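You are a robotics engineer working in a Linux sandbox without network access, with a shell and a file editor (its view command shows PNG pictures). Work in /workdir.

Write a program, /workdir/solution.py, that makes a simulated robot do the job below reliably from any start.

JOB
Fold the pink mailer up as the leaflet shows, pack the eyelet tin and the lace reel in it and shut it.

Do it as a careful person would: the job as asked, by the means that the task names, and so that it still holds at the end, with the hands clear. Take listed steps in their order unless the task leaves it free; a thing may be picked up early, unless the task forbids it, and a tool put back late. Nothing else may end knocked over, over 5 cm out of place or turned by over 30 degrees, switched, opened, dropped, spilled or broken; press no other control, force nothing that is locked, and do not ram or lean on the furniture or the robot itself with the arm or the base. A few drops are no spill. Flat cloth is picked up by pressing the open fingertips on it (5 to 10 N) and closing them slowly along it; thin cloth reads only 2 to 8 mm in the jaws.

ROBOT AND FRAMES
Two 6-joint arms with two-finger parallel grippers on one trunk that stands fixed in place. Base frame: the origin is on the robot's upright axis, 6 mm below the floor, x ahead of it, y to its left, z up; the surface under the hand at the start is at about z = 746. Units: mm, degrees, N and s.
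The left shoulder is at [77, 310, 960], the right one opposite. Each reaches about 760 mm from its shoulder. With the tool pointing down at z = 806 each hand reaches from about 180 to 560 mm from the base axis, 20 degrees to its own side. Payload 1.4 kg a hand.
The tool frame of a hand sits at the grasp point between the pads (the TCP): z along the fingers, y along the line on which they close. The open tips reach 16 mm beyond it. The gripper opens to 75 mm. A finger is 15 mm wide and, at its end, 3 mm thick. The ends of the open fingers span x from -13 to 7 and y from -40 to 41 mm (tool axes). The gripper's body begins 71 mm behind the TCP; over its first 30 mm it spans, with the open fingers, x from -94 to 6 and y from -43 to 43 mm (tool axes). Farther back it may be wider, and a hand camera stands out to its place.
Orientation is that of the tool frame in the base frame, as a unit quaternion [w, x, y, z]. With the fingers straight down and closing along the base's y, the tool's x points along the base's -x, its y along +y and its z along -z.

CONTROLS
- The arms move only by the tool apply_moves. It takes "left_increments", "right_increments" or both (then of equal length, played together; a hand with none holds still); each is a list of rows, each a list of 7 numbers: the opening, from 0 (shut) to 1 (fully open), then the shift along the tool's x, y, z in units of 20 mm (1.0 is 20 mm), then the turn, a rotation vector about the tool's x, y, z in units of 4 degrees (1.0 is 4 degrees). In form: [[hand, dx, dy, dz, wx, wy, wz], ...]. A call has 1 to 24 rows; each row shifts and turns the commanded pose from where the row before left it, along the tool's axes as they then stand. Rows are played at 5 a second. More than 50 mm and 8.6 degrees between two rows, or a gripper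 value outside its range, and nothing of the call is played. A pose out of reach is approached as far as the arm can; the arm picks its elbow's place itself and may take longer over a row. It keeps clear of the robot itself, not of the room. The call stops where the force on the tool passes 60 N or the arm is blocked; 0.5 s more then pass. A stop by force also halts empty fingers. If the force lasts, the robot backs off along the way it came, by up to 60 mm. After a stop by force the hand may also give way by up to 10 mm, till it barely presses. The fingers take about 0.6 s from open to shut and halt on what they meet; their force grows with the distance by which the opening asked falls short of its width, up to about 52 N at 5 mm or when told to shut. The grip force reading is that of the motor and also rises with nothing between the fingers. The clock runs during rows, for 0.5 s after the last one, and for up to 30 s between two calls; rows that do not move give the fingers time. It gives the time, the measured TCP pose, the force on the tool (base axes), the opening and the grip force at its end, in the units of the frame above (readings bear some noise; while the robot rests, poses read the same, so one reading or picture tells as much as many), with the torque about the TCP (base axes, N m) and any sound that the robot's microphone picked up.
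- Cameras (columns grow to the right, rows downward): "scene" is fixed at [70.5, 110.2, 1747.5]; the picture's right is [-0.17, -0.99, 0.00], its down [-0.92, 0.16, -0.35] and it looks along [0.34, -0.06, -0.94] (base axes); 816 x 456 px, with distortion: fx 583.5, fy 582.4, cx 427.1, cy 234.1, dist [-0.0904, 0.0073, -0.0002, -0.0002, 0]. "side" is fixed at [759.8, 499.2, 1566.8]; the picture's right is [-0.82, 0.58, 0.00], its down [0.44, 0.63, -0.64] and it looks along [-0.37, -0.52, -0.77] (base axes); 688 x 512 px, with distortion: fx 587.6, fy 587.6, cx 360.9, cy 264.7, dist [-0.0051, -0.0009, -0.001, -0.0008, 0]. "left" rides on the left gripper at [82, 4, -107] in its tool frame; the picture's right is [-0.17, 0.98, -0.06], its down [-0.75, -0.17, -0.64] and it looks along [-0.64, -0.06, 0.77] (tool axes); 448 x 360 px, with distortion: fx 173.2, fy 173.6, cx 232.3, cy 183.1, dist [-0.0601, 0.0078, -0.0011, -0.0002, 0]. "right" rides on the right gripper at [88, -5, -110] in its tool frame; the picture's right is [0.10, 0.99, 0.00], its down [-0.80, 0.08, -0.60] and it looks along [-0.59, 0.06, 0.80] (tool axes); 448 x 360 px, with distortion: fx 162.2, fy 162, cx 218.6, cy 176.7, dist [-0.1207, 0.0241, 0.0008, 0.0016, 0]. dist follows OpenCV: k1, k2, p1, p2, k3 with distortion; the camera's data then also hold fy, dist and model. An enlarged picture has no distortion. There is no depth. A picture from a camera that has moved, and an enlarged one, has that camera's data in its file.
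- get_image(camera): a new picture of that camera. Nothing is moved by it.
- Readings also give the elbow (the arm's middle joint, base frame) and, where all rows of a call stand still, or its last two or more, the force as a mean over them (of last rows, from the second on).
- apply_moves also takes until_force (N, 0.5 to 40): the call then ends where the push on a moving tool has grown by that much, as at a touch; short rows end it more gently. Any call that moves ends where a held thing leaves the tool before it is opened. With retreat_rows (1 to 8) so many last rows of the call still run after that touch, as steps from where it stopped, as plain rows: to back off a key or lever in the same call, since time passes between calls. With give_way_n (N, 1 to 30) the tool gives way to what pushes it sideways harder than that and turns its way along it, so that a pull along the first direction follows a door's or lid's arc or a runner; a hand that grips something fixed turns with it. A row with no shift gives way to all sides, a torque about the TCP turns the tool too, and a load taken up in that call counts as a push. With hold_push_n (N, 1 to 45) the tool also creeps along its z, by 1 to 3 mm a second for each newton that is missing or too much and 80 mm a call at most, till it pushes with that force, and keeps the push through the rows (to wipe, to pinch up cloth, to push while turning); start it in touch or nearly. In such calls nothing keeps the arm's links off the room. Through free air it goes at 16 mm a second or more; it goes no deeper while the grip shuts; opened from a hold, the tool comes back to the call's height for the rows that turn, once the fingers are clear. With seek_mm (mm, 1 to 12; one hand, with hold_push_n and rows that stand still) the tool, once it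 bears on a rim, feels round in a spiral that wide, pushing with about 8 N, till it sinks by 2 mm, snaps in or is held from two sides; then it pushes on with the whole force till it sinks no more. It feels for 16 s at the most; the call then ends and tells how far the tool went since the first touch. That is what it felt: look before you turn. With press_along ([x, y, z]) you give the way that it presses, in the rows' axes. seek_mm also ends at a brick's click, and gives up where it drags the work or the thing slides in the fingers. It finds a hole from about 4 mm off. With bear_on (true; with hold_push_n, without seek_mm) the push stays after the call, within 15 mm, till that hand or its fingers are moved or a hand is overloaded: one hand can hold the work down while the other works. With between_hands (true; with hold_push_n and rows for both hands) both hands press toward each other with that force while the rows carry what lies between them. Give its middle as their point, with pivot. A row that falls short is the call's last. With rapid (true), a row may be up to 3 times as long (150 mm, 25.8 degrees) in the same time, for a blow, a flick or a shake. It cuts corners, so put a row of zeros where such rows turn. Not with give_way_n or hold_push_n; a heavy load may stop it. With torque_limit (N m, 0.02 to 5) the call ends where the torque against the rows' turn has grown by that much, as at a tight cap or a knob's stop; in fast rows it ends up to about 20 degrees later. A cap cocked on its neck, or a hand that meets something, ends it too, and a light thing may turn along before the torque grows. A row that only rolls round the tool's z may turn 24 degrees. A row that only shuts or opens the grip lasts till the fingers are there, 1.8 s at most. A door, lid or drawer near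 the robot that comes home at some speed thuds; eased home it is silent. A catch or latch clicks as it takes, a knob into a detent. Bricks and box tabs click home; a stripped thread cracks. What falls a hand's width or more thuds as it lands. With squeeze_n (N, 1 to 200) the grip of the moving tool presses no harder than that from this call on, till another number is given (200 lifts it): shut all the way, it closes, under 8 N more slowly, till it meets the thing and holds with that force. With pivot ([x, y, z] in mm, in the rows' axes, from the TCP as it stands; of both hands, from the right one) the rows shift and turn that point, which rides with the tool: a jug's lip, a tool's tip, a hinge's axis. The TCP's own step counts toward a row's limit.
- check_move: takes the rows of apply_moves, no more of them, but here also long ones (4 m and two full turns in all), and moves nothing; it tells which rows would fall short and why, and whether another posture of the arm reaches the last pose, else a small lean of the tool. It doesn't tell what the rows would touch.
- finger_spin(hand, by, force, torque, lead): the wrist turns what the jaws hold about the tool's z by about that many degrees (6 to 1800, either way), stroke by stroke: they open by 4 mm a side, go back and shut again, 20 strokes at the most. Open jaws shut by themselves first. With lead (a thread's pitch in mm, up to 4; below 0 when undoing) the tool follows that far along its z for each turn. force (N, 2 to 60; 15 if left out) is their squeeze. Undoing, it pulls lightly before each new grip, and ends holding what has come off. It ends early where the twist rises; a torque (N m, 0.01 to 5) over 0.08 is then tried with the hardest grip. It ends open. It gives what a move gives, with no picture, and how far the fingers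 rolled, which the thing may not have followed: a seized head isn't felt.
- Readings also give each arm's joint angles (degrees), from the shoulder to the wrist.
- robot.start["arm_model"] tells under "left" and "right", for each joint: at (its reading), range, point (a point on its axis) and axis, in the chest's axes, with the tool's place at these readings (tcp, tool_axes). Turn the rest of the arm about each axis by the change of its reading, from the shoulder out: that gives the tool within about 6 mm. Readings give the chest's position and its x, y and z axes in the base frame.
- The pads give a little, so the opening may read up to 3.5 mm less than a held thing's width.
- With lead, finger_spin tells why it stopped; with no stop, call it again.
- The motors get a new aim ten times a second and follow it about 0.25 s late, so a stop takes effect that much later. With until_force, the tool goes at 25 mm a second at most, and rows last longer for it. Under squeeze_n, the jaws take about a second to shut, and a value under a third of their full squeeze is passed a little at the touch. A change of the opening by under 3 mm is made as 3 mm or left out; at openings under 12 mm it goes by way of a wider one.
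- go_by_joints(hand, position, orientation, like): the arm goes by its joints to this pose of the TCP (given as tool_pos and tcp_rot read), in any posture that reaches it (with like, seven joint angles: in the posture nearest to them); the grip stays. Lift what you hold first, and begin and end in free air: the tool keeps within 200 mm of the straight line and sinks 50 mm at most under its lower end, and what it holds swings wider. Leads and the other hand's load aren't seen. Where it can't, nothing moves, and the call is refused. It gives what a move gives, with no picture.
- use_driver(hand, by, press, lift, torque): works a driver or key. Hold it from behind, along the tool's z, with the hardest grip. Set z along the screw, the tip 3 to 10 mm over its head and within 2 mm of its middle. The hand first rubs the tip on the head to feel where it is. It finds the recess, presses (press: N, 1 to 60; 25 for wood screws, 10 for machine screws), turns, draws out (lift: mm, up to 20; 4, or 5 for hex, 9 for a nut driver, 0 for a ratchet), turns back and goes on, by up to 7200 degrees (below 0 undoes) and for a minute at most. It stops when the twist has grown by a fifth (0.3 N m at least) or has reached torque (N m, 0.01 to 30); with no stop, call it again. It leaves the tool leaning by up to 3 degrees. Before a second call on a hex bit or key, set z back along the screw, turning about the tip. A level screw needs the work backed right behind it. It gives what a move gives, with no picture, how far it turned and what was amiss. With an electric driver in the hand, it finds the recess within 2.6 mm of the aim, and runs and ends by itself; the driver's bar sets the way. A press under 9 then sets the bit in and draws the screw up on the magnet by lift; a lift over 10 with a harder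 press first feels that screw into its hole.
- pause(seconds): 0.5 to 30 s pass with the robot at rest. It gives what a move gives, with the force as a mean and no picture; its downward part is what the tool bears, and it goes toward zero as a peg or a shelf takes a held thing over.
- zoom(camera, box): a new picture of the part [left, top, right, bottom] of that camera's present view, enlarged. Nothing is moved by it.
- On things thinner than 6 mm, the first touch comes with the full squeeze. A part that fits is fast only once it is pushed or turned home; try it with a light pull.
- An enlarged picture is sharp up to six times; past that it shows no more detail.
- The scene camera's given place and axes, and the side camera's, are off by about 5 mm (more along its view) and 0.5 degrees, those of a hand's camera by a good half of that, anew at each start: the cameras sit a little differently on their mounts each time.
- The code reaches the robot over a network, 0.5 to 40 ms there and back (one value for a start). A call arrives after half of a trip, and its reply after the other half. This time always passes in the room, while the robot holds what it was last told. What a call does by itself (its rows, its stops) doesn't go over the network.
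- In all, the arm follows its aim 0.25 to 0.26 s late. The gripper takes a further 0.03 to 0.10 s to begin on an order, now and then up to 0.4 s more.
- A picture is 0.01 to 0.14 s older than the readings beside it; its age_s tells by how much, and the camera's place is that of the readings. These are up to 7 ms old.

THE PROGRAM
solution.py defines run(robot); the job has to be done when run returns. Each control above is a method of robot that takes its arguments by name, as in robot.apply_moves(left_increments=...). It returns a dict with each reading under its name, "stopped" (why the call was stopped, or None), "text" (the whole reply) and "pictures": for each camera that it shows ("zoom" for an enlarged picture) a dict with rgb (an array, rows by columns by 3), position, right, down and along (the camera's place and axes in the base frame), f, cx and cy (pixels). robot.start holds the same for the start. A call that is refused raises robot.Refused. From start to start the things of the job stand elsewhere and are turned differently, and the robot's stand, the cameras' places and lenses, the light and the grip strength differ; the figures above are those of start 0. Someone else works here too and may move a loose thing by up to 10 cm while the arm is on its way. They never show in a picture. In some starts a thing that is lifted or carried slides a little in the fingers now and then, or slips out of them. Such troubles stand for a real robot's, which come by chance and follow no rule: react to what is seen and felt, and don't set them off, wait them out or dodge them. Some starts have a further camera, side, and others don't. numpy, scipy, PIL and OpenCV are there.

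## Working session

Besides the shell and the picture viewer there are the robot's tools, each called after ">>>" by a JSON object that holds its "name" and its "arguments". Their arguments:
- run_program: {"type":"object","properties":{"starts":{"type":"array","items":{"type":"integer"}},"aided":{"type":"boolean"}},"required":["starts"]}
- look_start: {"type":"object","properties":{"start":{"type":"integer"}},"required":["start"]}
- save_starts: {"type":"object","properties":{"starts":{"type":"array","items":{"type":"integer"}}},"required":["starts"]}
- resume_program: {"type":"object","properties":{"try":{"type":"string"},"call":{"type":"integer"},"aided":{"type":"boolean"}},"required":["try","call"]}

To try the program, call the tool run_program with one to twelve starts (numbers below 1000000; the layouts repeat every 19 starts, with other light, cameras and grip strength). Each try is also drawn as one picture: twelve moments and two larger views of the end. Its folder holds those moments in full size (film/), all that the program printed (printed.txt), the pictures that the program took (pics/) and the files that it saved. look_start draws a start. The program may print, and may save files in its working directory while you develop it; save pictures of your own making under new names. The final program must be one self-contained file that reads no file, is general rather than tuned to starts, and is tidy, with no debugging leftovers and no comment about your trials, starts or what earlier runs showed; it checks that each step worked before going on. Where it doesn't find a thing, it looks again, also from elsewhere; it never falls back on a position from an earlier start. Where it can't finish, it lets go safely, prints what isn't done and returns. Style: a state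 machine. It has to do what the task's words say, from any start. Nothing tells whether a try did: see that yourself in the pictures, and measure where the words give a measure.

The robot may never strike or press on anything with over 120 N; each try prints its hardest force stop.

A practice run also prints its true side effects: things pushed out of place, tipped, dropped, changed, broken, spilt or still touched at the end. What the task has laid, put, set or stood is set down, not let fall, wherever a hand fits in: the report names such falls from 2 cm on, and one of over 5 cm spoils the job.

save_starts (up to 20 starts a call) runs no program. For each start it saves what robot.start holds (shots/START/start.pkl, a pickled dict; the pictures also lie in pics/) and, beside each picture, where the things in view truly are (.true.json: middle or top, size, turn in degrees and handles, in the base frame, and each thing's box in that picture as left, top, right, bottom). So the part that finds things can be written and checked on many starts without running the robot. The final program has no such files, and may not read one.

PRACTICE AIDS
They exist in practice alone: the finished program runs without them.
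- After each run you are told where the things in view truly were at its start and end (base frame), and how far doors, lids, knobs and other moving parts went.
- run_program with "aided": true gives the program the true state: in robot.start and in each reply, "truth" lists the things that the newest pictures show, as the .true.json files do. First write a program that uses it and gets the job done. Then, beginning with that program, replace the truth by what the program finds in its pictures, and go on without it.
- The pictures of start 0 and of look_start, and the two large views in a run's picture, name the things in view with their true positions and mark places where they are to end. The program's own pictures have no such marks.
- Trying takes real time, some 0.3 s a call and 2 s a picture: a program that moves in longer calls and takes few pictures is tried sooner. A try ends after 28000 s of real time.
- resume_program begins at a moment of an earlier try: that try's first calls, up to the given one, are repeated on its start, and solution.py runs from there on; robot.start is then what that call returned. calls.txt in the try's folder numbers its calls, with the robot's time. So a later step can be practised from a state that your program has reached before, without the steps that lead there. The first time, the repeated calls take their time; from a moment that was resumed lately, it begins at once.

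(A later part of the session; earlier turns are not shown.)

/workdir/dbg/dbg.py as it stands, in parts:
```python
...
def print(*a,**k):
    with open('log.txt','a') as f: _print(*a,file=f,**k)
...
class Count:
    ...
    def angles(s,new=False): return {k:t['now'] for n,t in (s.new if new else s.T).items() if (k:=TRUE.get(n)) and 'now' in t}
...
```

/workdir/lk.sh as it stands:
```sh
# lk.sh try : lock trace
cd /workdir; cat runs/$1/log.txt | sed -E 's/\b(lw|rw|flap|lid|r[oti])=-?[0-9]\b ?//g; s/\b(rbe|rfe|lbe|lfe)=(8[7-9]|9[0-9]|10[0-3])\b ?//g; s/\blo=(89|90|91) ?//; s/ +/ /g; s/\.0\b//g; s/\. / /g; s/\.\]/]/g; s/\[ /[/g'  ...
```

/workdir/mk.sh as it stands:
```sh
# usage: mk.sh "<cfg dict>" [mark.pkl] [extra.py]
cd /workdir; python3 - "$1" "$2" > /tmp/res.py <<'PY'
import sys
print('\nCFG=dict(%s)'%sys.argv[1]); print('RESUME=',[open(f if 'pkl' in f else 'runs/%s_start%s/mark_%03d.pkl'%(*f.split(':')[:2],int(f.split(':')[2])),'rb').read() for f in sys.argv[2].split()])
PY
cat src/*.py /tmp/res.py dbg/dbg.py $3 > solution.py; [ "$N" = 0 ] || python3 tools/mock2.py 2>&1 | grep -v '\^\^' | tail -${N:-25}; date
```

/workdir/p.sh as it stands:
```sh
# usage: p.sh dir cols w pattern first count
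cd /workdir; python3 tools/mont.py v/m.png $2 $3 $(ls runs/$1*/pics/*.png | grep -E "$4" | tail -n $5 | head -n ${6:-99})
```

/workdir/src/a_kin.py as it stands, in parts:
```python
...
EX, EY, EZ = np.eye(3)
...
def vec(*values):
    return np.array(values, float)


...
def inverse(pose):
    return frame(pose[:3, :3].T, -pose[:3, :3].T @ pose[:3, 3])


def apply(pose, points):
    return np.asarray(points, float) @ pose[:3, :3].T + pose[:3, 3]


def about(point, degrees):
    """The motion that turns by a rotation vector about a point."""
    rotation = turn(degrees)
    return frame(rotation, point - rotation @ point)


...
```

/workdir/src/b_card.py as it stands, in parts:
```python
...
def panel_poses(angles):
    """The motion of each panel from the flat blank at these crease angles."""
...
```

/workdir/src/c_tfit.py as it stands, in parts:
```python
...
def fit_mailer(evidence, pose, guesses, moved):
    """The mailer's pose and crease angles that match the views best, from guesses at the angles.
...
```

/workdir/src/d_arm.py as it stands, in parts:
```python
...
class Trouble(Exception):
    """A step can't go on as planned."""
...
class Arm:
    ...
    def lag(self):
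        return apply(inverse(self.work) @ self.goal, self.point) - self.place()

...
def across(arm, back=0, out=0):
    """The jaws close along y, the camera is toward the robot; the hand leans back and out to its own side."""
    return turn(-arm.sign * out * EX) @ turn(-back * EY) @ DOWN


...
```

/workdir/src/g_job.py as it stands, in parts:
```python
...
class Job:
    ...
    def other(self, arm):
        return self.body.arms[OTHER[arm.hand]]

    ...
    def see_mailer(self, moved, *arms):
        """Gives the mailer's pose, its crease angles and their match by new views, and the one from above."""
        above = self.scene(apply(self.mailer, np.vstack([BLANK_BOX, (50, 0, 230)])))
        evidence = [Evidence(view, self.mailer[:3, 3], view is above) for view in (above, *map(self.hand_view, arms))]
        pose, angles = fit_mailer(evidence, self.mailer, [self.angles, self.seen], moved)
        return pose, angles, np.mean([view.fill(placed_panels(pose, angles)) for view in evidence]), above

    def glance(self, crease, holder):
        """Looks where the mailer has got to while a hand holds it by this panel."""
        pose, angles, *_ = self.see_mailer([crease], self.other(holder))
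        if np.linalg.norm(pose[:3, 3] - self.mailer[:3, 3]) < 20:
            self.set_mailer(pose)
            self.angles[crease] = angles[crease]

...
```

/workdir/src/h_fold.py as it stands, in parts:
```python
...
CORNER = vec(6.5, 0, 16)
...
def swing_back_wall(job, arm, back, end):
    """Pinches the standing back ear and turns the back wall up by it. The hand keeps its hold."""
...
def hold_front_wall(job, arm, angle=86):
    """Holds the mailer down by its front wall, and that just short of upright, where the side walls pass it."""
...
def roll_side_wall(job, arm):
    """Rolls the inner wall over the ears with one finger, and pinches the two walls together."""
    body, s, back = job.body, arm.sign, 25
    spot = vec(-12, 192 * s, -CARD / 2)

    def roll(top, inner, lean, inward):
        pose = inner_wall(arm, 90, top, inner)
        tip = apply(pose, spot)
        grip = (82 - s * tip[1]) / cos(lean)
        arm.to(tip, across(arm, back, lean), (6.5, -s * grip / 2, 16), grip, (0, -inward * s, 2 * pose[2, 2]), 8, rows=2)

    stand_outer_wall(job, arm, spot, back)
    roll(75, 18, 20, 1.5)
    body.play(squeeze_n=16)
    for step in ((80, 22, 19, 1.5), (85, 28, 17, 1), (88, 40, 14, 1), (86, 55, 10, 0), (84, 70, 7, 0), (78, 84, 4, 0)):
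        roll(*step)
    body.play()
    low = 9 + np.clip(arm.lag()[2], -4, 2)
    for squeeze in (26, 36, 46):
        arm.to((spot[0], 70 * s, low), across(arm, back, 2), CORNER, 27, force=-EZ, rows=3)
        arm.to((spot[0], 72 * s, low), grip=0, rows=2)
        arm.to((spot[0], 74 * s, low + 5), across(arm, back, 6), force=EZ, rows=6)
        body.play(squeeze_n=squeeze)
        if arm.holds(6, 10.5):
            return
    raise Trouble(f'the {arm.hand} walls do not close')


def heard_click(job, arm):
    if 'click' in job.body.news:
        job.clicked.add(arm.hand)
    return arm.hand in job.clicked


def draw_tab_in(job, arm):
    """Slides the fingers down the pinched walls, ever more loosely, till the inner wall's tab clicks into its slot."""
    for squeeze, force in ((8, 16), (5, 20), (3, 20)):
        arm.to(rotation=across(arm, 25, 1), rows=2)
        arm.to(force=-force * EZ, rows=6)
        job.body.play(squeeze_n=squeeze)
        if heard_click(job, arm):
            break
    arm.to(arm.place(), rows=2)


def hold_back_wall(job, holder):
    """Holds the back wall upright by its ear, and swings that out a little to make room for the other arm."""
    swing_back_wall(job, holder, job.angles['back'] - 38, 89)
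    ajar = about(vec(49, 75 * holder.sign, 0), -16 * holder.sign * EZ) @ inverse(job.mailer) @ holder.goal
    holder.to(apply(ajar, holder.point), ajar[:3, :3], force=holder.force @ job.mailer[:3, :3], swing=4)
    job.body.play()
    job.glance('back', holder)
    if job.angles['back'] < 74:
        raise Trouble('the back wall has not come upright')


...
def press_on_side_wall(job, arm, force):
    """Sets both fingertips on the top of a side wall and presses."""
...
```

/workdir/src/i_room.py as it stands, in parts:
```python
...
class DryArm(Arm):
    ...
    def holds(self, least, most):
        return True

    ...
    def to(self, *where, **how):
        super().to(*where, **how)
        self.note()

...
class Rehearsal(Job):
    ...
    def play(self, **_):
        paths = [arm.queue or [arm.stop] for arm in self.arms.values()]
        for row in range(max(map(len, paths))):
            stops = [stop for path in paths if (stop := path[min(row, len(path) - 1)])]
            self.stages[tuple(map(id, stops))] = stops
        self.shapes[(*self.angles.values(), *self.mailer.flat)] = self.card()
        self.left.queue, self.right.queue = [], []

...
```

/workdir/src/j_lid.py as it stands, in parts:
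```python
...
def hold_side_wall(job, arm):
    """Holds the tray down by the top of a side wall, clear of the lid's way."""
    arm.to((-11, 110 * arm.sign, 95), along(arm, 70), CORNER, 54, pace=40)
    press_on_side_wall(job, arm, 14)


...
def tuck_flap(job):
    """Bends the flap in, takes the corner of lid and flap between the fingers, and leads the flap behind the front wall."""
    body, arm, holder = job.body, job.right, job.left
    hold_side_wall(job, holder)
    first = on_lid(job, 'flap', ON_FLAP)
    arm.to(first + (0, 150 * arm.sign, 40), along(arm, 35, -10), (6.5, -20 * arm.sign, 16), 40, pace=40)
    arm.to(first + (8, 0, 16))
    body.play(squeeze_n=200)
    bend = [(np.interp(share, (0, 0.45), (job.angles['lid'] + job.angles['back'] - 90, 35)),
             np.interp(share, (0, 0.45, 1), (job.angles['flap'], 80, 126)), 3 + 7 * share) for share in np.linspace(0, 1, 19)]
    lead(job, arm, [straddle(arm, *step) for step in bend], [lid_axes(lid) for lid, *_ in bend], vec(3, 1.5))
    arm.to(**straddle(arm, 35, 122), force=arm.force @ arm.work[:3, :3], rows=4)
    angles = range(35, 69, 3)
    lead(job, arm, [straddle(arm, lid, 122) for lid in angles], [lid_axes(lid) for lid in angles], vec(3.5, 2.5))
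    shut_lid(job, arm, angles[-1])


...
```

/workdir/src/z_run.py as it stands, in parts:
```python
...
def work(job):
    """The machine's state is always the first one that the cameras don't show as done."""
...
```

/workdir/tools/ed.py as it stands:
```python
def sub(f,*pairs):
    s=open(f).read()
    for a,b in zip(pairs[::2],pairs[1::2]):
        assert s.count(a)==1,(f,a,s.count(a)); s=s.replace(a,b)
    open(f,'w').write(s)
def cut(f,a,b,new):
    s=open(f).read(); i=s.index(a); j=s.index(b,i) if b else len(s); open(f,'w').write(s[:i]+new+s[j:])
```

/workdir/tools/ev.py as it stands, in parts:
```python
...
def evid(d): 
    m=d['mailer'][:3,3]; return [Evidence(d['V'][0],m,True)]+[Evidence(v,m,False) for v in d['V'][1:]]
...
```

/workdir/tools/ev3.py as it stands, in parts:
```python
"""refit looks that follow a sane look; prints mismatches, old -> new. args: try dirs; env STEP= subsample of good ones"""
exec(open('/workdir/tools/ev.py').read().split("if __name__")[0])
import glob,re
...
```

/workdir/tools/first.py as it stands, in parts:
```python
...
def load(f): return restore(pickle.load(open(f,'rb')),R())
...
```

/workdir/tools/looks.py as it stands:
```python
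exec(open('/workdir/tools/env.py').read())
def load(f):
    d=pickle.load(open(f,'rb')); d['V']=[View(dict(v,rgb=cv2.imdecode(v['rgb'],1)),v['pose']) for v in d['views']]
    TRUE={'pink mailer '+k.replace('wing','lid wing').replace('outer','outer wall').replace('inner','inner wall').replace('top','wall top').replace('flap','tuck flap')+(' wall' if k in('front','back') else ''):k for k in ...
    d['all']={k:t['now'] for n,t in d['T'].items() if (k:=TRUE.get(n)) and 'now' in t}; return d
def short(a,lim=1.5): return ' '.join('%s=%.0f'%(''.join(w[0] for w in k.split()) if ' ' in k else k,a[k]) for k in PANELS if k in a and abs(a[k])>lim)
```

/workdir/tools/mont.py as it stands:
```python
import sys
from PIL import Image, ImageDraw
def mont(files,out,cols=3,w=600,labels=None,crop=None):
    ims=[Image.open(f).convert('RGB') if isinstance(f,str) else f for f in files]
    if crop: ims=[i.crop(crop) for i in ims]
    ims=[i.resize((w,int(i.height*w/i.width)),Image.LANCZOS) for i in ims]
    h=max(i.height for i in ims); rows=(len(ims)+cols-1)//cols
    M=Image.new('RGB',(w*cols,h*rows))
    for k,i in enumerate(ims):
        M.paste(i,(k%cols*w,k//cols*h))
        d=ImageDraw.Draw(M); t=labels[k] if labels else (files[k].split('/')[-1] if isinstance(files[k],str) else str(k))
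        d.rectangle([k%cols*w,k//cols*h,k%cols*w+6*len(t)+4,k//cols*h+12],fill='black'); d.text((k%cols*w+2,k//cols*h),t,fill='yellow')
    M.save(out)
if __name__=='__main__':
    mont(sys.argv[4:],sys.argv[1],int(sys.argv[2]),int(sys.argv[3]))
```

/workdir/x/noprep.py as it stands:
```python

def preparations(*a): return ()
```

```bash
cd /workdir && python3 - <<'E'
exec(open('tools/ed.py').read())
cut('src/h_fold.py','def hold_back_wall','    draw_tab_in(job, arm)\n','''def turn_held(arm, point, angles):
    """Queues turning a hand about a point of the work; it keeps its push."""
    pose = about(vec(*point), angles) @ inverse(arm.work) @ arm.goal
    arm.to(apply(pose, arm.point), pose[:3, :3], force=arm.force @ arm.work[:3, :3], swing=4)


def hold_back_wall(job, holder, angle):
    """Holds the back wall up by its ear, and swings that out a little to make room for the other arm."""
    swing_back_wall(job, holder, job.angles['back'] - 38, angle)
    turn_held(holder, (49, 75 * holder.sign, 0), -16 * holder.sign * EZ)
    job.body.play()
    job.glance('back', holder)
    if job.angles['back'] < angle - 13:
        raise Trouble('the back wall has not come upright')


def lock_side_wall(job, arm):
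    """The other hand holds the back wall up or, where a locked side wall already does that, the front wall."""
    holder, s, short = job.other(arm), arm.sign, 9 if job.failures else 4
    if first := job.angles[holder.hand + ' outer'] < 80:
        hold_back_wall(job, holder, 89 - short)
    else:
        hold_front_wall(job, holder)
    job.clicked.discard(arm.hand)
    job.body.news = ''
    roll_side_wall(job, arm)
    if first:
        turn_held(holder, (49, 0, 0), -short * EY)
        job.angles['back'] = 89
    close_side_wall(job, arm)
''')
sub('src/h_fold.py','''        hold_back_wall(job, holder)
''','''        hold_back_wall(job, holder, 89)
''','"""Rolls the inner wall over the ears with one finger, and pinches the two walls together."""','"""Rolls the inner wall over the ears with one finger."""')
cut('src/h_fold.py','    low = 9 + np.clip','def heard_click','''    if np.linalg.norm(arm.lag()) > 35:
        raise Trouble(f'the {arm.hand} inner wall does not roll in')


def close_side_wall(job, arm):
    """Pinches the outer and the inner wall together at their foot."""
    s, low = arm.sign, 9 + np.clip(arm.lag()[2], -4, 2)
    for squeeze in (26, 36, 46):
        arm.to((-12, 70 * s, low), across(arm, 25, 2), CORNER, 27, force=-EZ, rows=3)
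        arm.to((-12, 72 * s, low), grip=0, rows=2)
        arm.to((-12, 74 * s, low + 5), across(arm, 25, 6), force=EZ, rows=6)
        job.body.play(squeeze_n=squeeze)
        if arm.holds(6, 10.5):
            return
    raise Trouble(f'the {arm.hand} walls do not close')


''')
sub('src/j_lid.py','press_on_side_wall(job, arm, 14)','press_on_side_wall(job, arm, 17)','vec(3.5, 2.5)','vec(3, 2.5)')
E
cat > tools/gl.py <<'E'
import sys,pickle,glob,re
for d in sorted(glob.glob('/workdir/runs/'+sys.argv[1])):
    out=[]
    for f in sorted(glob.glob(d+'/look_*.pkl')):
        L=pickle.load(open(f,'rb'))
        if L['moved']==['back'] and L['angles']['back']>79 and not glob.glob(f.replace('look','mark')): out.append('%s:%.0f/%.0f/f%.0f'%(f[-7:-4],L['true'].get('back',0),L['true'].get('lid',0),L['true'].get('front',0)))
    print(d.split('_')[-1],*out,end='; ')
E
python3 tools/gl.py '100_*'; for k in 114 20 24 33 35 36 37 32 47 25; do echo "== $k"; python3 tools/sum.py 100_start$k | tr ';' '\n' | grep -E '!!|lock|press [LR] tab|MATCH|LOST|\[[LRs]' | sed -e 's/L hand out of reach,approached as far as arm can: row/LOOR/g' -e 's/R hand out of reach,approached as far as arm can: row/ROOR/g' | cut -c1-170; done
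```

```text
start114 243:88/-0/f86; start20 300:87/0/f83; start24 324:83/-0/f84 353:83/-0/f84; start25 326:85/-0/f84; start26 472:92/4/f83 491:92/3/f85 510:92/3/f85 538:92/4/f86 557:92/3/f85; start31; start32 306:88/-0/f84 334:87/0/f84; start33 296:88/0/f84; start35 306:86/0/f85 327:86/-0/f85; start36 323:88/0/f86 352:82/-0/f86; start37 286:89/0/f85; start47 296:91/-0/f85 316:89/-0/f85; == 114
 236 lock L inner (394,-38,4) back=88 rbe=74 rw=-6 rt=-4 ri=-16 TRUE rw=0 [click] (390,-39,8) back=88 lo=90 lt=78 li=1 TRUE rbe=82
 270 lock R inner (387,-40,7) back=89 ro=90 rt=81 ri=-12 TRUE rw=0
 285 press R tab home [click] (388,-40,7) back=91
 382 shut lid [stopped in row 4 (R hand): held thing L tool
== 20
 293 lock L inner (396,-37,-0) back=88 TRUE rbe=74 [click] (390,-39,3) back=89 lo=89 lt=79 li=111
 327 lock R inner (385,-30,3) back=89 ro=91 rt=77 ri=2
 343 press R tab home [click] (386,-30,2) back=91
 366 pack lace reel | R h3 l35 w53 a0 (385,-30,2) MATCH 0.80
 400 fold R wing (380,-29,2) rw=101 MATCH 0.80
 419 crease tuck flap (381,-29,2) flap=53 MATCH 0.79
== 24
 58 move lace reel aside | L h-29 l30 w47 a0 to [470 240] 1 reel 0.25 [472 -5] -2 err [-14 33] !! lace reel is no longer where it lay in pick_up (233,116,0) lt=2 reel LOS
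 317 lock L inner (384,-26,-0) back=89 TRUE back=83 lid=-0 rbe=76 (380,-24,1) back=86 lo=89 lt=92 li=100 | (400,-30,0)
 346 press L tab home (397,-24,-2) back=89 TRUE back=83 lid=-0 rbe=72 [click] (396,-25,-2) back=93
 380 lock R inner (389,-21,-1) back=93 ro=92 rt=88 ri=99
 396 press R tab home [click] (388,-20,-1) back=94
== 33
 289 lock L inner (400,-37,1) back=89 rt=-4 ri=-16 TRUE rbe=75 [click] (394,-40,5) back=88 lo=90 lt=97 li=89
 323 lock R inner (388,-35,4) back=88 ro=91 rt=94 ri=97
 339 press R tab home [click] (387,-35,4) back=90
 424 crease tuck flap (393,-27,-0) flap=52 TRUE rw=98 MATCH 0.79
== 35
 299 lock L inner (401,-36,6) back=88 ro=30 TRUE rbe=77 ro=0 (399,-30,5) back=83 lo=91 lt=75 li=92 TRUE rbe=82
 320 press L tab home (398,-27,6) back=88 ro=30 TRUE rbe=74 ro=0 [click] (397,-26,6) back=90 TRUE rbe=82
 353 lock R inner (386,-16,4) back=90 ro=88 rt=86 ri=15
 369 press R tab home [click] (386,-16,4) back=92
 392 pack lace reel | R h0 l35 w52 a0 (385,-16,4) MATCH 0.74
 406 fold L wing (383,-16,4) lw=101 MATCH 0.76
 425 fold R wing (378,-17,5) rw=99 MATCH 0.75
 457 shut lid [stopped in row 4 (R hand): held thing L tool
== 36
 76 move lace reel aside | R h9 l30 w53 a0 to [500 -290] 9 reel 0.26 [436 -186] -2 err [-51 -70] !! lace reel is no longer where it lay in pick_up (378,80,-5) reel LOST
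 316 lock L inner (397,-45,-3) back=88 lt=51 TRUE rbe=74 (396,-41,-4) back=79 lo=88 lt=90 li=12 | (400,-30,0)
 345 press L tab home (397,-29,-1) back=82 [click] (397,-28,-2) back=87
 378 lock R inner (391,-22,-3) back=88 ro=90 rt=89 ri=15
 395 press R tab home [click] (390,-23,-3) back=89
 483 shut lid [stopped in row 5 (R hand): held thing L tool
== 37
 279 lock L inner (388,-54,2) back=90 rbe=103 TRUE rbe=76 [click] (388,-54,2) back=91 lbe=99 lo=89 lt=94 li=91 rbe=85
 316 lock R inner (380,-43,0) back=89 ro=91 rt=89 ri=5
 332 press R tab home [click] (380,-44,0) back=91
 341 pack eyelet tin | L h66 l35 w44 a10 tin 0.78 [522 193] 54 err [3 1] !! L fingers missed eyelet tin in pick_up (344,-76,9) tin LOST
 371 pack eyelet tin | L h-9 l35 w46 a0 m=-28 tin 0.76 [500 229] 170 err [4 -2] !! L hand would come too near chest in carry_low>over (345,-76,9)
 385 pack eyelet tin | L h-10 l35 w42 a0 m=-28 !! L hand would come too near chest in carry_low>over (345,-77,9)
 399 pack eyelet tin | L h-11 l35 w42 a0 m=-28 tin 0.75 [499 231] 172 err [4 -2] !! L hand would come too near chest in carry_low>over (345,-76,9)
 413 pack eyelet tin | L h-8 l35 w44 a0 m=-28 tin 0.75 [497 231] 172 err [3 -2] !! L hand would come too near chest in carry_low>over (345,-76,9)
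 427 pack eyelet tin | L h-8 l35 w43 a0 m=-29 tin 0.74 [498 231] 169 err [4 -2] !! L hand would come too near chest in carry_low>over (346,-75,9)
== 32
 299 lock L inner (377,-6,3) back=89 rt=8 TRUE rbe=77 (377,-3,2) back=81 lbe=103 lo=89 lt=95 li=26 rbe=85 | (390,-10,0)
 327 press L tab home (390,-7,-0) back=89 TRUE rbe=75 rw=0 ro=0 [click] (389,-7,1) back=88 | (360,-10,0)
 378 lock R inner (388,-23,-1) back=89 ro=88 rt=97 ri=93
 393 press R tab home [click] (388,-23,-1) back=90
== 47
 289 lock L inner (405,-75,8) back=89 TRUE rbe=76 tilt 1 (402,-70,7) back=80 lo=90 lt=82 li=100
 309 press L tab home (401,-66,7) back=89 TRUE rbe=73 [click] (396,-69,10) back=89
 342 lock R inner (387,-68,9) back=87 ro=89 rt=97 ri=91
 358 press R tab home [click] (387,-68,10) back=89
== 25
 319 lock L inner (396,-6,3) back=89 lw=-6 ri=-16 TRUE lw=0 rbe=76 rw=1 [click] (395,-2,4) back=91 lo=91 lt=82 li=94 TRUE lw=0 rw=1
 354 lock R inner [click] (389,6,4) back=92 ro=92 rt=71 ri=2 TRUE rw=-0
 434 crease tuck flap (382,10,5) flap=61 lw=98 TRUE rw=100 MATCH 0.80 | (390,-30,-5)
 446 shift | (L,None) (384,-32,-5) MATCH 0.79
 455 shut lid [stopped in row 3 (R hand): held thing L tool
```

```bash
cd /workdir && sed -n '/^def fit_mailer/,$p' src/c_tfit.py; sed -n 1,30p tools/ev.py
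```

```text
def fit_mailer(evidence, pose, guesses, moved):
    """The mailer's pose and crease angles that match the views best, from guesses at the angles.

    The moved creases may be at any angle.
    """
    names = list(PANELS)
    priors = np.array([[0, 0, 0, *map(guess.get, names)] for guess in guesses])
    middle = on_panels(placed_panels(pose, guesses[0])[SLAB_PANELS], SLAB_CORNERS).mean(0)
    cost = vec(0, 0, 0, *(0.3 if name in moved else 6 for name in names))
    base, back, *free = [3 + names.index(name) for name in ('base', 'back', *moved)]

    def shape(x):
        return frame(origin=(*x[:2], 0)) @ about(middle, x[2] * EZ) @ pose, dict(zip(names, x[3:]))

    def score(x):
        poses = placed_panels(*shape(x))
        overbent = abs(x[3:] - np.clip(x[3:], *CREASE_RANGES.T)).sum() + max(x[base] - x[back] - 3, 0)
        return sum(view.score(poses) for view in evidence) - cost @ np.minimum(abs(x - priors).min(0), 40) - 500 * overbent

    def scan(x, axes, *ranges):
        steps = [np.eye(len(x))[axes].T @ step for step in itertools.product(*ranges)]
        return max([x] + [x + step for step in steps], key=score)

    def refine(x, axes, spread, rounds):
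        basis = np.eye(len(x))[axes]
        spreads = spread * np.r_[1, 1, 0.7, [1.5] * (len(axes) - 3)]
        return x + climb(lambda step: score(x + step @ basis), 0 * spreads, spreads, rounds) @ basis

    def locate(prior, yaw, tipped):
        x = np.r_[0, 0, yaw, tipped, prior[4:]]
        for step in (64, 32, 32, 16, 16, 8, 4):
            x = scan(x, [0, 1, 2], (-step, 0, step), (-step, 0, step), (-step / 2, 0, step / 2))
        return x

    starts = [(priors[0], yaw, 0) for yaw in (-60, 60)]
    for prior in np.unique(priors, axis=0):
        starts += [(prior, 0, share * prior[back]) for share in ((0, 0.5, 1) if 10 < prior[back] < 70 else (0,))]
    x = max(itertools.starmap(locate, starts), key=score)
    for spread in (4, 2):
        for axis in free:
            x = scan(x, [axis], np.arange(-12, 150, 4) - x[axis])
        for pair in itertools.combinations(free, 2) if spread > 2 else ():
            x = scan(x, list(pair), *(np.arange(0, 121, 12) - x[axis] for axis in pair))
        x = scan(x, [base], vec(0, x[back] * (x[back] < 70)) - x[base])
        x = refine(x, sorted({0, 1, 2, back, *free, *[base] * int(x[base] > 5)}), spread, 12)
        for axis in range(4, len(x)):
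            x = scan(x, [axis], spread * vec(-7, -5, -3, -2, -1, 1, 2, 3, 5, 7))
    return shape(refine(x, [0, 1, 2] + free, 0.7, 6))
exec(open('/workdir/tools/looks.py').read())
import multiprocessing as mp, os
cv2.setNumThreads(1)
def evid(d): 
    m=d['mailer'][:3,3]; return [Evidence(d['V'][0],m,True)]+[Evidence(v,m,False) for v in d['V'][1:]]
def spoil(d,f):
    if os.environ.get('SPOIL'):
        r=np.random.default_rng(int(f[-7:-4])); a=r.uniform(0,360); d['mailer']=frame(origin=(100*cos(a),100*sin(a),0))@d['mailer']@frame(turn(r.uniform(-30,30)*EZ))
def one(f):
    d=load(f); t=time.time(); spoil(d,f); E=evid(d); pose,ang=fit_mailer(E,d['mailer'],[d['angles'],d.get('seen',d['angles'])],d['moved']); e=inverse(d['pose'])@pose; p=inverse(d['pose'])@d['mailer']
    for h in HANDS:
        for a in (ang,d['true']):
            if h+' top' in d['true'] and h+' inner' in d['true']: a[h+' inner']+=a[h+' top']; a[h+' top']=0
    if np.hypot(*e[:2,3])<2 and abs(e[1,0])<.02 and all(abs(ang[k]-a)<5 for k,a in d['true'].items()): return
    return '%s prior %s err %s %.1f | %s | %.1fs'%(f[5:-4].replace('start','').replace('look_',''),p[:2,3].round(),e[:2,3],turn_of(e[:3,:3])[2],' '.join('%s%s %.0f/%.0f'%('*'*(k in d['moved']),''.join(w[0] for w in k.split()) if ' ' in k else k,ang[k],a) for k,a in d['true'].items() if abs(ang[k]-a)>3.5),time.time()-t)
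def draw(d,pose,ang):
    ims=[]
    for E in evid(d):
        im=E.view.rgb.clip(0,255).astype('u1').copy(); im=cv2.resize(im,None,fx=2,fy=2); P=placed_panels(pose,ang); pts=[]
        for T,(*_,o) in zip(P,PANELS.values()): px=E.view.pixels(apply(T,o))*2+.5; pts.append(px); cv2.polylines(im,[np.round(px*16).astype('i4')],True,(0,255,0),1,cv2.LINE_AA,4)
        c=np.vstack(pts); lo=np.maximum(c.min(0)-40,0).astype(int); hi=(c.max(0)+40).astype(int); ev=np.dstack([E.card*127+128,E.card*127+128 if E.edges is None else E.edges*200+55,E.card*127+128]); ev=cv2.resize(ev,None,fx=2,fy=2)
        ims+=[im[lo[1]:hi[1],lo[0]:hi[0]],ev[lo[1]:hi[1],lo[0]:hi[0]]]
    return ims[::2]+ims[1::2]
if __name__=='__main__':
    if sys.argv[1]=='show':
        d=load(sys.argv[2]); pose,ang=fit_mailer(evid(d),d['mailer'],[d['angles'],d.get('seen',d['angles'])],d['moved']); print(short(ang)); print(short(d['true'])); show(draw(d,pose,ang),3,450)
    else:
        for l in mp.Pool(2).imap(one,sys.argv[1:]):
            if l: print(l)
```

```bash
cd /workdir && cat > tools/gl2.py <<'E'
exec(open('/workdir/tools/ev.py').read().split("if __name__")[0])
import glob
def g(f):
    if glob.glob(f.replace('look','mark')): return
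    L=pickle.load(open(f,'rb'))
    if L['moved']!=['back'] or 'back' not in L['true']: return
    d=load(f); pose,ang=fit_mailer(evid(d),d['mailer'],[d['angles'],d['seen']],d['moved']); tr={**ang,**d['true']}
    def eff(a): p=apply(panel_poses(a)['lid'],(170,0,0)); return np.degrees(np.arctan2(p[2],p[0]-49))
    return '%s back %.0f/%.0f eff %.0f/%.0f'%(f.split('start')[1][:-4].replace('/look_',':'),ang['back'],tr['back'],eff(ang),eff(tr))
print(*filter(None,mp.Pool(2).map(g,sorted(glob.glob('/workdir/runs/100_*/look_*.pkl')+glob.glob('/workdir/runs/093_*/look_*.pkl')))),sep='; ')
E
python3 tools/gl2.py
```

```text
10:362 back 88/88 eff 88/88; 10:392 back 82/81 eff 82/81; 11:308 back 90/87 eff 90/87; 11:336 back 85/81 eff 85/81; 12:342 back 83/90 eff 83/90; 13:317 back 88/92 eff 91/92; 13:368 back 89/90 eff 92/90; 15:444 back 89/91 eff 90/91; 15:470 back 88/90 eff 89/90; 2:311 back 88/91 eff 91/91; 3:251 back 88/90 eff 88/90; 4:310 back 89/90 eff 90/90; 4:338 back 88/89 eff 89/89; 6:300 back 88/87 eff 89/87; 6:325 back 88/89 eff 89/89; 7:293 back 90/92 eff 92/92; 7:327 back 88/90 eff 90/90; 8:301 back 88/84 eff 86/84; 9:299 back 88/89 eff 89/89; 9:335 back 89/90 eff 90/90; 114:243 back 88/88 eff 87/88; 20:300 back 88/87 eff 87/87; 24:324 back 89/83 eff 84/83; 24:353 back 89/83 eff 84/83; 25:326 back 89/85 eff 89/85; 26:472 back 89/92 eff 93/94; 26:491 back 89/92 eff 93/93; 26:510 back 89/92 eff 93/93; 26:538 back 89/92 eff 93/93; 26:557 back 89/92 eff 93/94; 32:306 back 89/88 eff 89/88; 32:334 back 89/87 eff 89/87; 33:296 back 89/88 eff 89/88; 35:306 back 88/86 eff 87/86; 35:327 back 88/86 eff 87/86; 36:323 back 88/88 eff 88/88; 36:352 back 82/82 eff 82/81; 37:286 back 90/89 eff 89/89; 47:296 back 89/91 eff 89/91; 47:316 back 89/89 eff 89/89
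```

```bash
cd /workdir && python3 - <<'E'
exec(open('tools/ed.py').read())
sub('src/h_fold.py','''- 38, angle)
''','''- 38, 89)
''','''    job.glance('back', holder)
    if job.angles['back'] < angle - 13:
        raise Trouble('the back wall has not come upright')
''','''    job.glance(holder)
    reached = job.angles['back'] + job.angles['lid'] / 2
    if reached < 74:
        raise Trouble('the back wall has not come upright')
    turn_held(holder, (49, 0, 0), -np.clip(angle - reached, -10, 5) * EY)
''',"9 if job.failures else 4","7 if job.failures else 3")
sub('src/g_job.py','''    def glance(self, crease, holder):
        """Looks where the mailer has got to while a hand holds it by this panel."""
        pose, angles, *_ = self.see_mailer([crease], self.other(holder))''','''    def glance(self, holder):
        """Looks where the mailer has got to while a hand holds its back wall."""
        pose, angles, *_ = self.see_mailer(['back'], self.other(holder))''',
"self.angles[crease] = angles[crease]","self.angles.update(back=angles['back'], lid=angles['lid'])")
E
N=0 sh mk.sh "trace=['lock'],once=['lock'],cams=('own','other','side'),zoom=(70,(0,60,40))" "100:26:465" x/noprep.py
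```

```text
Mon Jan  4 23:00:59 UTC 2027
```

>>> {"name": "resume_program", "arguments": {"try": "100_start26", "call": 465, "aided": true}}

```text
start 26: the program ran to its end; ended at 930 s after 40 calls; force stops 0; side effects: none; picture: runs/103_start26/film.png
truly, at the start (base frame, mm): pink mailer middle [268.0, -76.0, 735.0], turned -128.0 degrees; eyelet tin middle [466.0, 153.0, 742.0], turned 123.0 degrees; pink mailer inside top [271.0, -79.0, 736.0], turned -128.0 degrees; lace reel middle [230.0, -335.0, 742.0], turned -101.0 degrees; pink mailer left front ear middle [266.0, 48.0, 735.0], turned to -0.0 degrees (shut 90.0, open 0.0); pink mailer left outer wall middle [335.0, 9.0, 735.0], turned to -0.0 degrees (shut 90.0, open 0.0); pink mailer left wall top middle [356.0, 36.0, 735.0], turned to -0.0 degrees (shut 90.0, open 0.0); pink mailer front wall middle [206.0, -27.0, 735.0], turned to 0.0 degrees (shut 90.0, open 0.0); pink mailer left inner wall middle [377.0, 62.0, 735.0], turned to -0.0 degrees (shut 90.0, open 0.0); pink mailer right lid wing middle [336.0, -244.0, 735.0], turned to 0.0 degrees (shut 90.0, open 0.0); pink mailer right back ear middle [269.0, -200.0, 735.0], turned to 0.0 degrees (shut 90.0, open 0.0); pink mailer left back ear middle [389.0, -49.0, 735.0], turned to 0.0 degrees (shut 90.0, open 0.0); pink mailer back wall middle [330.0, -126.0, 735.0], turned to -0.0 degrees (shut 90.0, open 0.0); pink mailer right wall top middle [179.0, -189.0, 735.0], turned to -0.0 degrees (shut 90.0, open 0.0); pink mailer lid middle [391.0, -174.0, 735.0], turned to -0.0 degrees (shut 90.0, open 0.0); pink mailer right outer wall middle [200.0, -162.0, 735.0], turned to -0.0 degrees (shut 90.0, open 0.0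)
truly, at the end (base frame, mm): pink mailer middle [391.0, -33.0, 735.0], turned -100.0 degrees; eyelet tin middle [523.0, 170.0, 742.0], turned 163.0 degrees; pink mailer inside top [395.0, -34.0, 736.0], turned -100.0 degrees; lace reel middle [230.0, -335.0, 742.0], turned -101.0 degrees; book page middle [387.0, 262.0, 747.0], turned -98.0 degrees; pink mailer right inner wall middle [360.0, -206.0, 737.0], turned to 1.2 degrees (shut 90.0, open 0.0); pink mailer left wall top middle [411.0, 81.0, 785.0], turned to 53.4 degrees (shut 90.0, open 0.0); pink mailer right lid wing middle [493.0, -142.0, 816.0], turned to 0.0 degrees (shut 90.0, open 0.0); board rest middle [340.0, 269.0, 738.0], turned -98.0 degrees; pink mailer left inner wall middle [407.0, 57.0, 806.0], turned to 39.2 degrees (shut 90.0, open 0.0); thumb nut middle [516.0, 239.0, 739.0], turned 58.0 degrees; pink mailer right wall top middle [366.0, -174.0, 735.0], turned to 1.2 degrees (shut 90.0, open 0.0); pink mailer right back ear middle [430.0, -119.0, 770.0], turned to 82.3 degrees (shut 90.0, open 0.0); book page middle [294.0, 276.0, 747.0], turned -98.0 degrees; pink mailer left outer wall middle [408.0, 63.0, 758.0], turned to 50.6 degrees (shut 90.0, open 0.0); thumb nut middle [437.0, 349.0, 739.0], turned 22.0 degrees
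truly, parts that move: pink mailer left front ear turns from 90 (shut) to 0 (open) degrees: -0 at the start, -0 to 139.5 on the way, 102.2 at the end; pink mailer left outer wall turns from 90 (shut) to 0 (open) degrees: -0 at the start, -0 to 91.5 on the way, 50.6 at the end; pink mailer left wall top turns from 90 (shut) to 0 (open) degrees: -0 at the start, -0 to 92.2 on the way, 53.4 at the end; pink mailer front wall turns from 90 (shut) to 0 (open) degrees: 0 at the start, 0 to 91.3 on the way, 85.5 at the end; pink mailer left inner wall turns from 90 (shut) to 0 (open) degrees: -0 at the start, -0 to 82 on the way, 39.2 at the end; pink mailer right lid wing turns from 90 (shut) to 0 (open) degrees: 0 at the start, 0 to 0 on the way, 0 at the end; pink mailer right back ear turns from 90 (shut) to 0 (open) degrees: 0 at the start, 0 to 90.9 on the way, 82.3 at the end; pink mailer left back ear turns from 90 (shut) to 0 (open) degrees: 0 at the start, 0 to 106.8 on the way, 102.1 at the end
```

```bash
cd /workdir && sh lk.sh 103_start26
```

```text
MARK 465 lock the left inner wall t=901
take_bac r 65,-71,46 off 1,-1,1 F 0,0,0 w30 | == 469 [0 -2 0] 0 front=83 back=38 flap=40 
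pinch r 65,-75,46 off 3,-3,0 F 0,0,0 w3 | == 473 [0 -2 0] 0 1 front=83 back=38 flap=40 
swing_ba r 21,-75,40 off -1,-2,1 F -0.8,-0,-0.6 w3 | == 477 [-6 -3 0] 1 front=83 back=91 flap=40 
hold_bac r 22,-83,40 off 0,-2,0 F -0.8,-0,-0.6 w3 | == 481 [-6 -3 1] 1 1 front=83 back=92 flap=40 rbe=75
 see 484 (388,-32,-4) back=89 rfe=107 TRUE rbe=75 POSE [0 -1 1] -0 tilt 1
roll_sid l -12,26,62 off 16,10,5 F -0,-1.5,-2 w61 | r 30,-81,42 off 2,-6,0 F -0.8,0,-0.6 w3 | == 488 [10 -2 3] -5 2 back=84 lo=75 lt=92 li=11 rbe=72 
roll_sid l -12,56,19 off 26,-14,27 F 0,0,-0.6 w41 | == 492 [18 -5 0] -9 front=91 lfe=140 lbe=107 lo=92 lt=35 li=82 rbe=69
lock the left inner wall: the left inner wall does not roll in
TROUBLE 41.1 2.6 [('lock_side_wall', 'roll_side_wall(job, arm)'), ('roll_side_wall', "raise Trouble(f'the {arm.hand} inner wall does not roll in')")]
let_go l -6,86,160 off -1,0,1 F 0,0,0 w74 | == 496 [13 -4 0] -6 front=86 back=84 flap=38 li=39 rbe=71
let_go r 5,-121,142 off 2,-3,-1 F 0,0,0 w29 | == 500 [12 -4 0] -6 front=86 lo=51 lt=53 li=39 rbe=82
 see 505 (399,-36,-10) back=42 lbe=104 lo=53 lt=34 li=61
 thing 505 reel 0.92 [241 -339] -2
 thing 505 tin 0.79 [531 168] 165
MARK 505 end t=930
```

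```bash
cd /workdir && ls runs/103_start26/pics/*.png | xargs -n1 basename | tr '\n' ' '; sh p.sh 103 3 448 . 16 6
```

```text
514_right.png 516_right.png 517_left.png 518_zoom.png 520_right.png 521_left.png 522_zoom.png 524_right.png 525_left.png 526_zoom.png 528_right.png 529_left.png 530_zoom.png 531_zoom.png 532_zoom.png 533_left.png 535_left.png 536_right.png 537_zoom.png 539_left.png 540_right.png 541_zoom.png 543_left.png 544_right.png 545_zoom.png 547_right.png 548_left.png 549_zoom.png 551_zoom.png 552_zoom.png 553_left.png 554_right.png 
```

View /workdir/v/m.png

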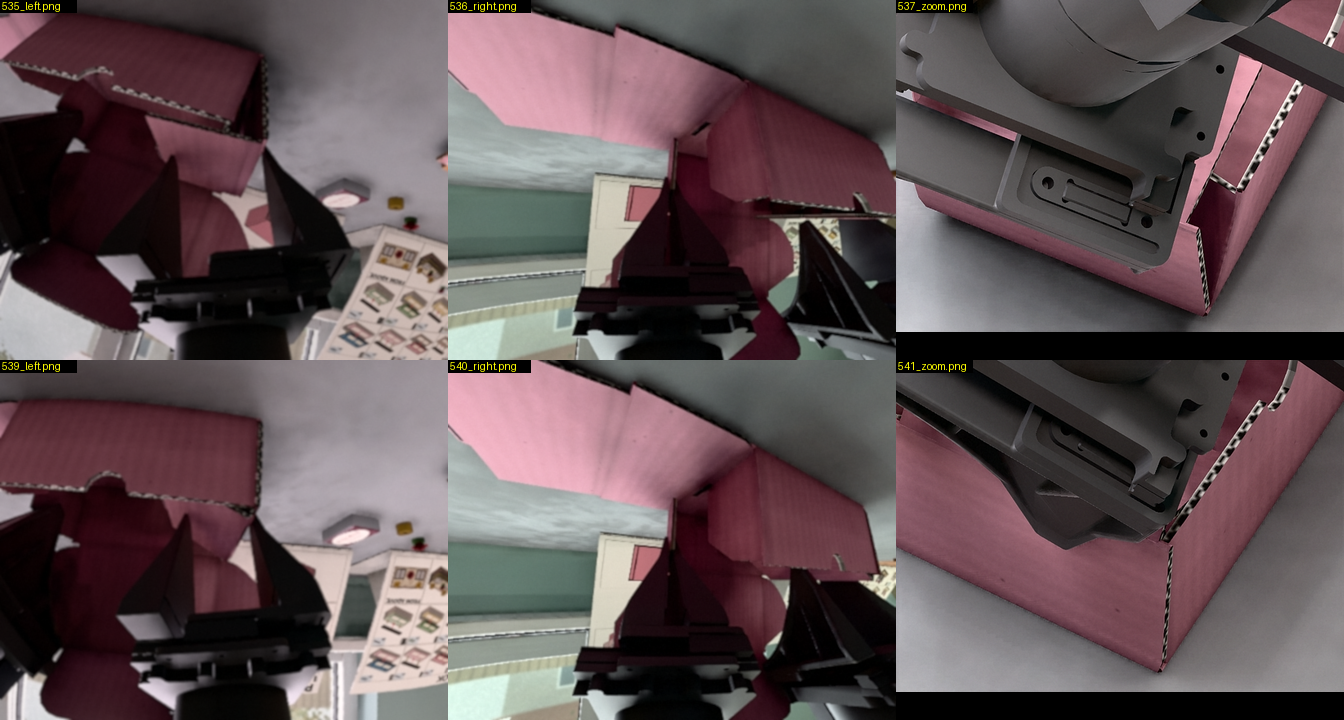

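```bash
cd /workdir && wc -l src/*.py && cat mk.sh && cat src/j_lid.py | head -5 && ls runs | tail -5
```

```text
   132 src/a_kin.py
    64 src/b_card.py
   142 src/c_see.py
   136 src/c_tfit.py
   114 src/c_utable.py
   236 src/d_arm.py
    77 src/e_cal.py
   166 src/g_job.py
   522 src/h_fold.py
   435 src/i_room.py
   148 src/j_lid.py
   170 src/z_run.py
  2342 total
# usage: mk.sh "<cfg dict>" [mark.pkl] [extra.py]
cd /workdir; python3 - "$1" "$2" > /tmp/res.py <<'PY'
import sys
print('\nCFG=dict(%s)'%sys.argv[1]); print('RESUME=',[open(f if 'pkl' in f else 'runs/%s_start%s/mark_%03d.pkl'%(*f.split(':')[:2],int(f.split(':')[2])),'rb').read() for f in sys.argv[2].split()])
PY
cat src/*.py /tmp/res.py dbg/dbg.py $3 > solution.py; [ "$N" = 0 ] || python3 tools/mock2.py 2>&1 | grep -v '\^\^' | tail -${N:-25}; date


# ---------------------------------------------------------------- shutting the lid

ON_FLAP = vec(241, 12, -CARD / 2)
100_start37
100_start47
101_start31
102_start26
103_start26
```

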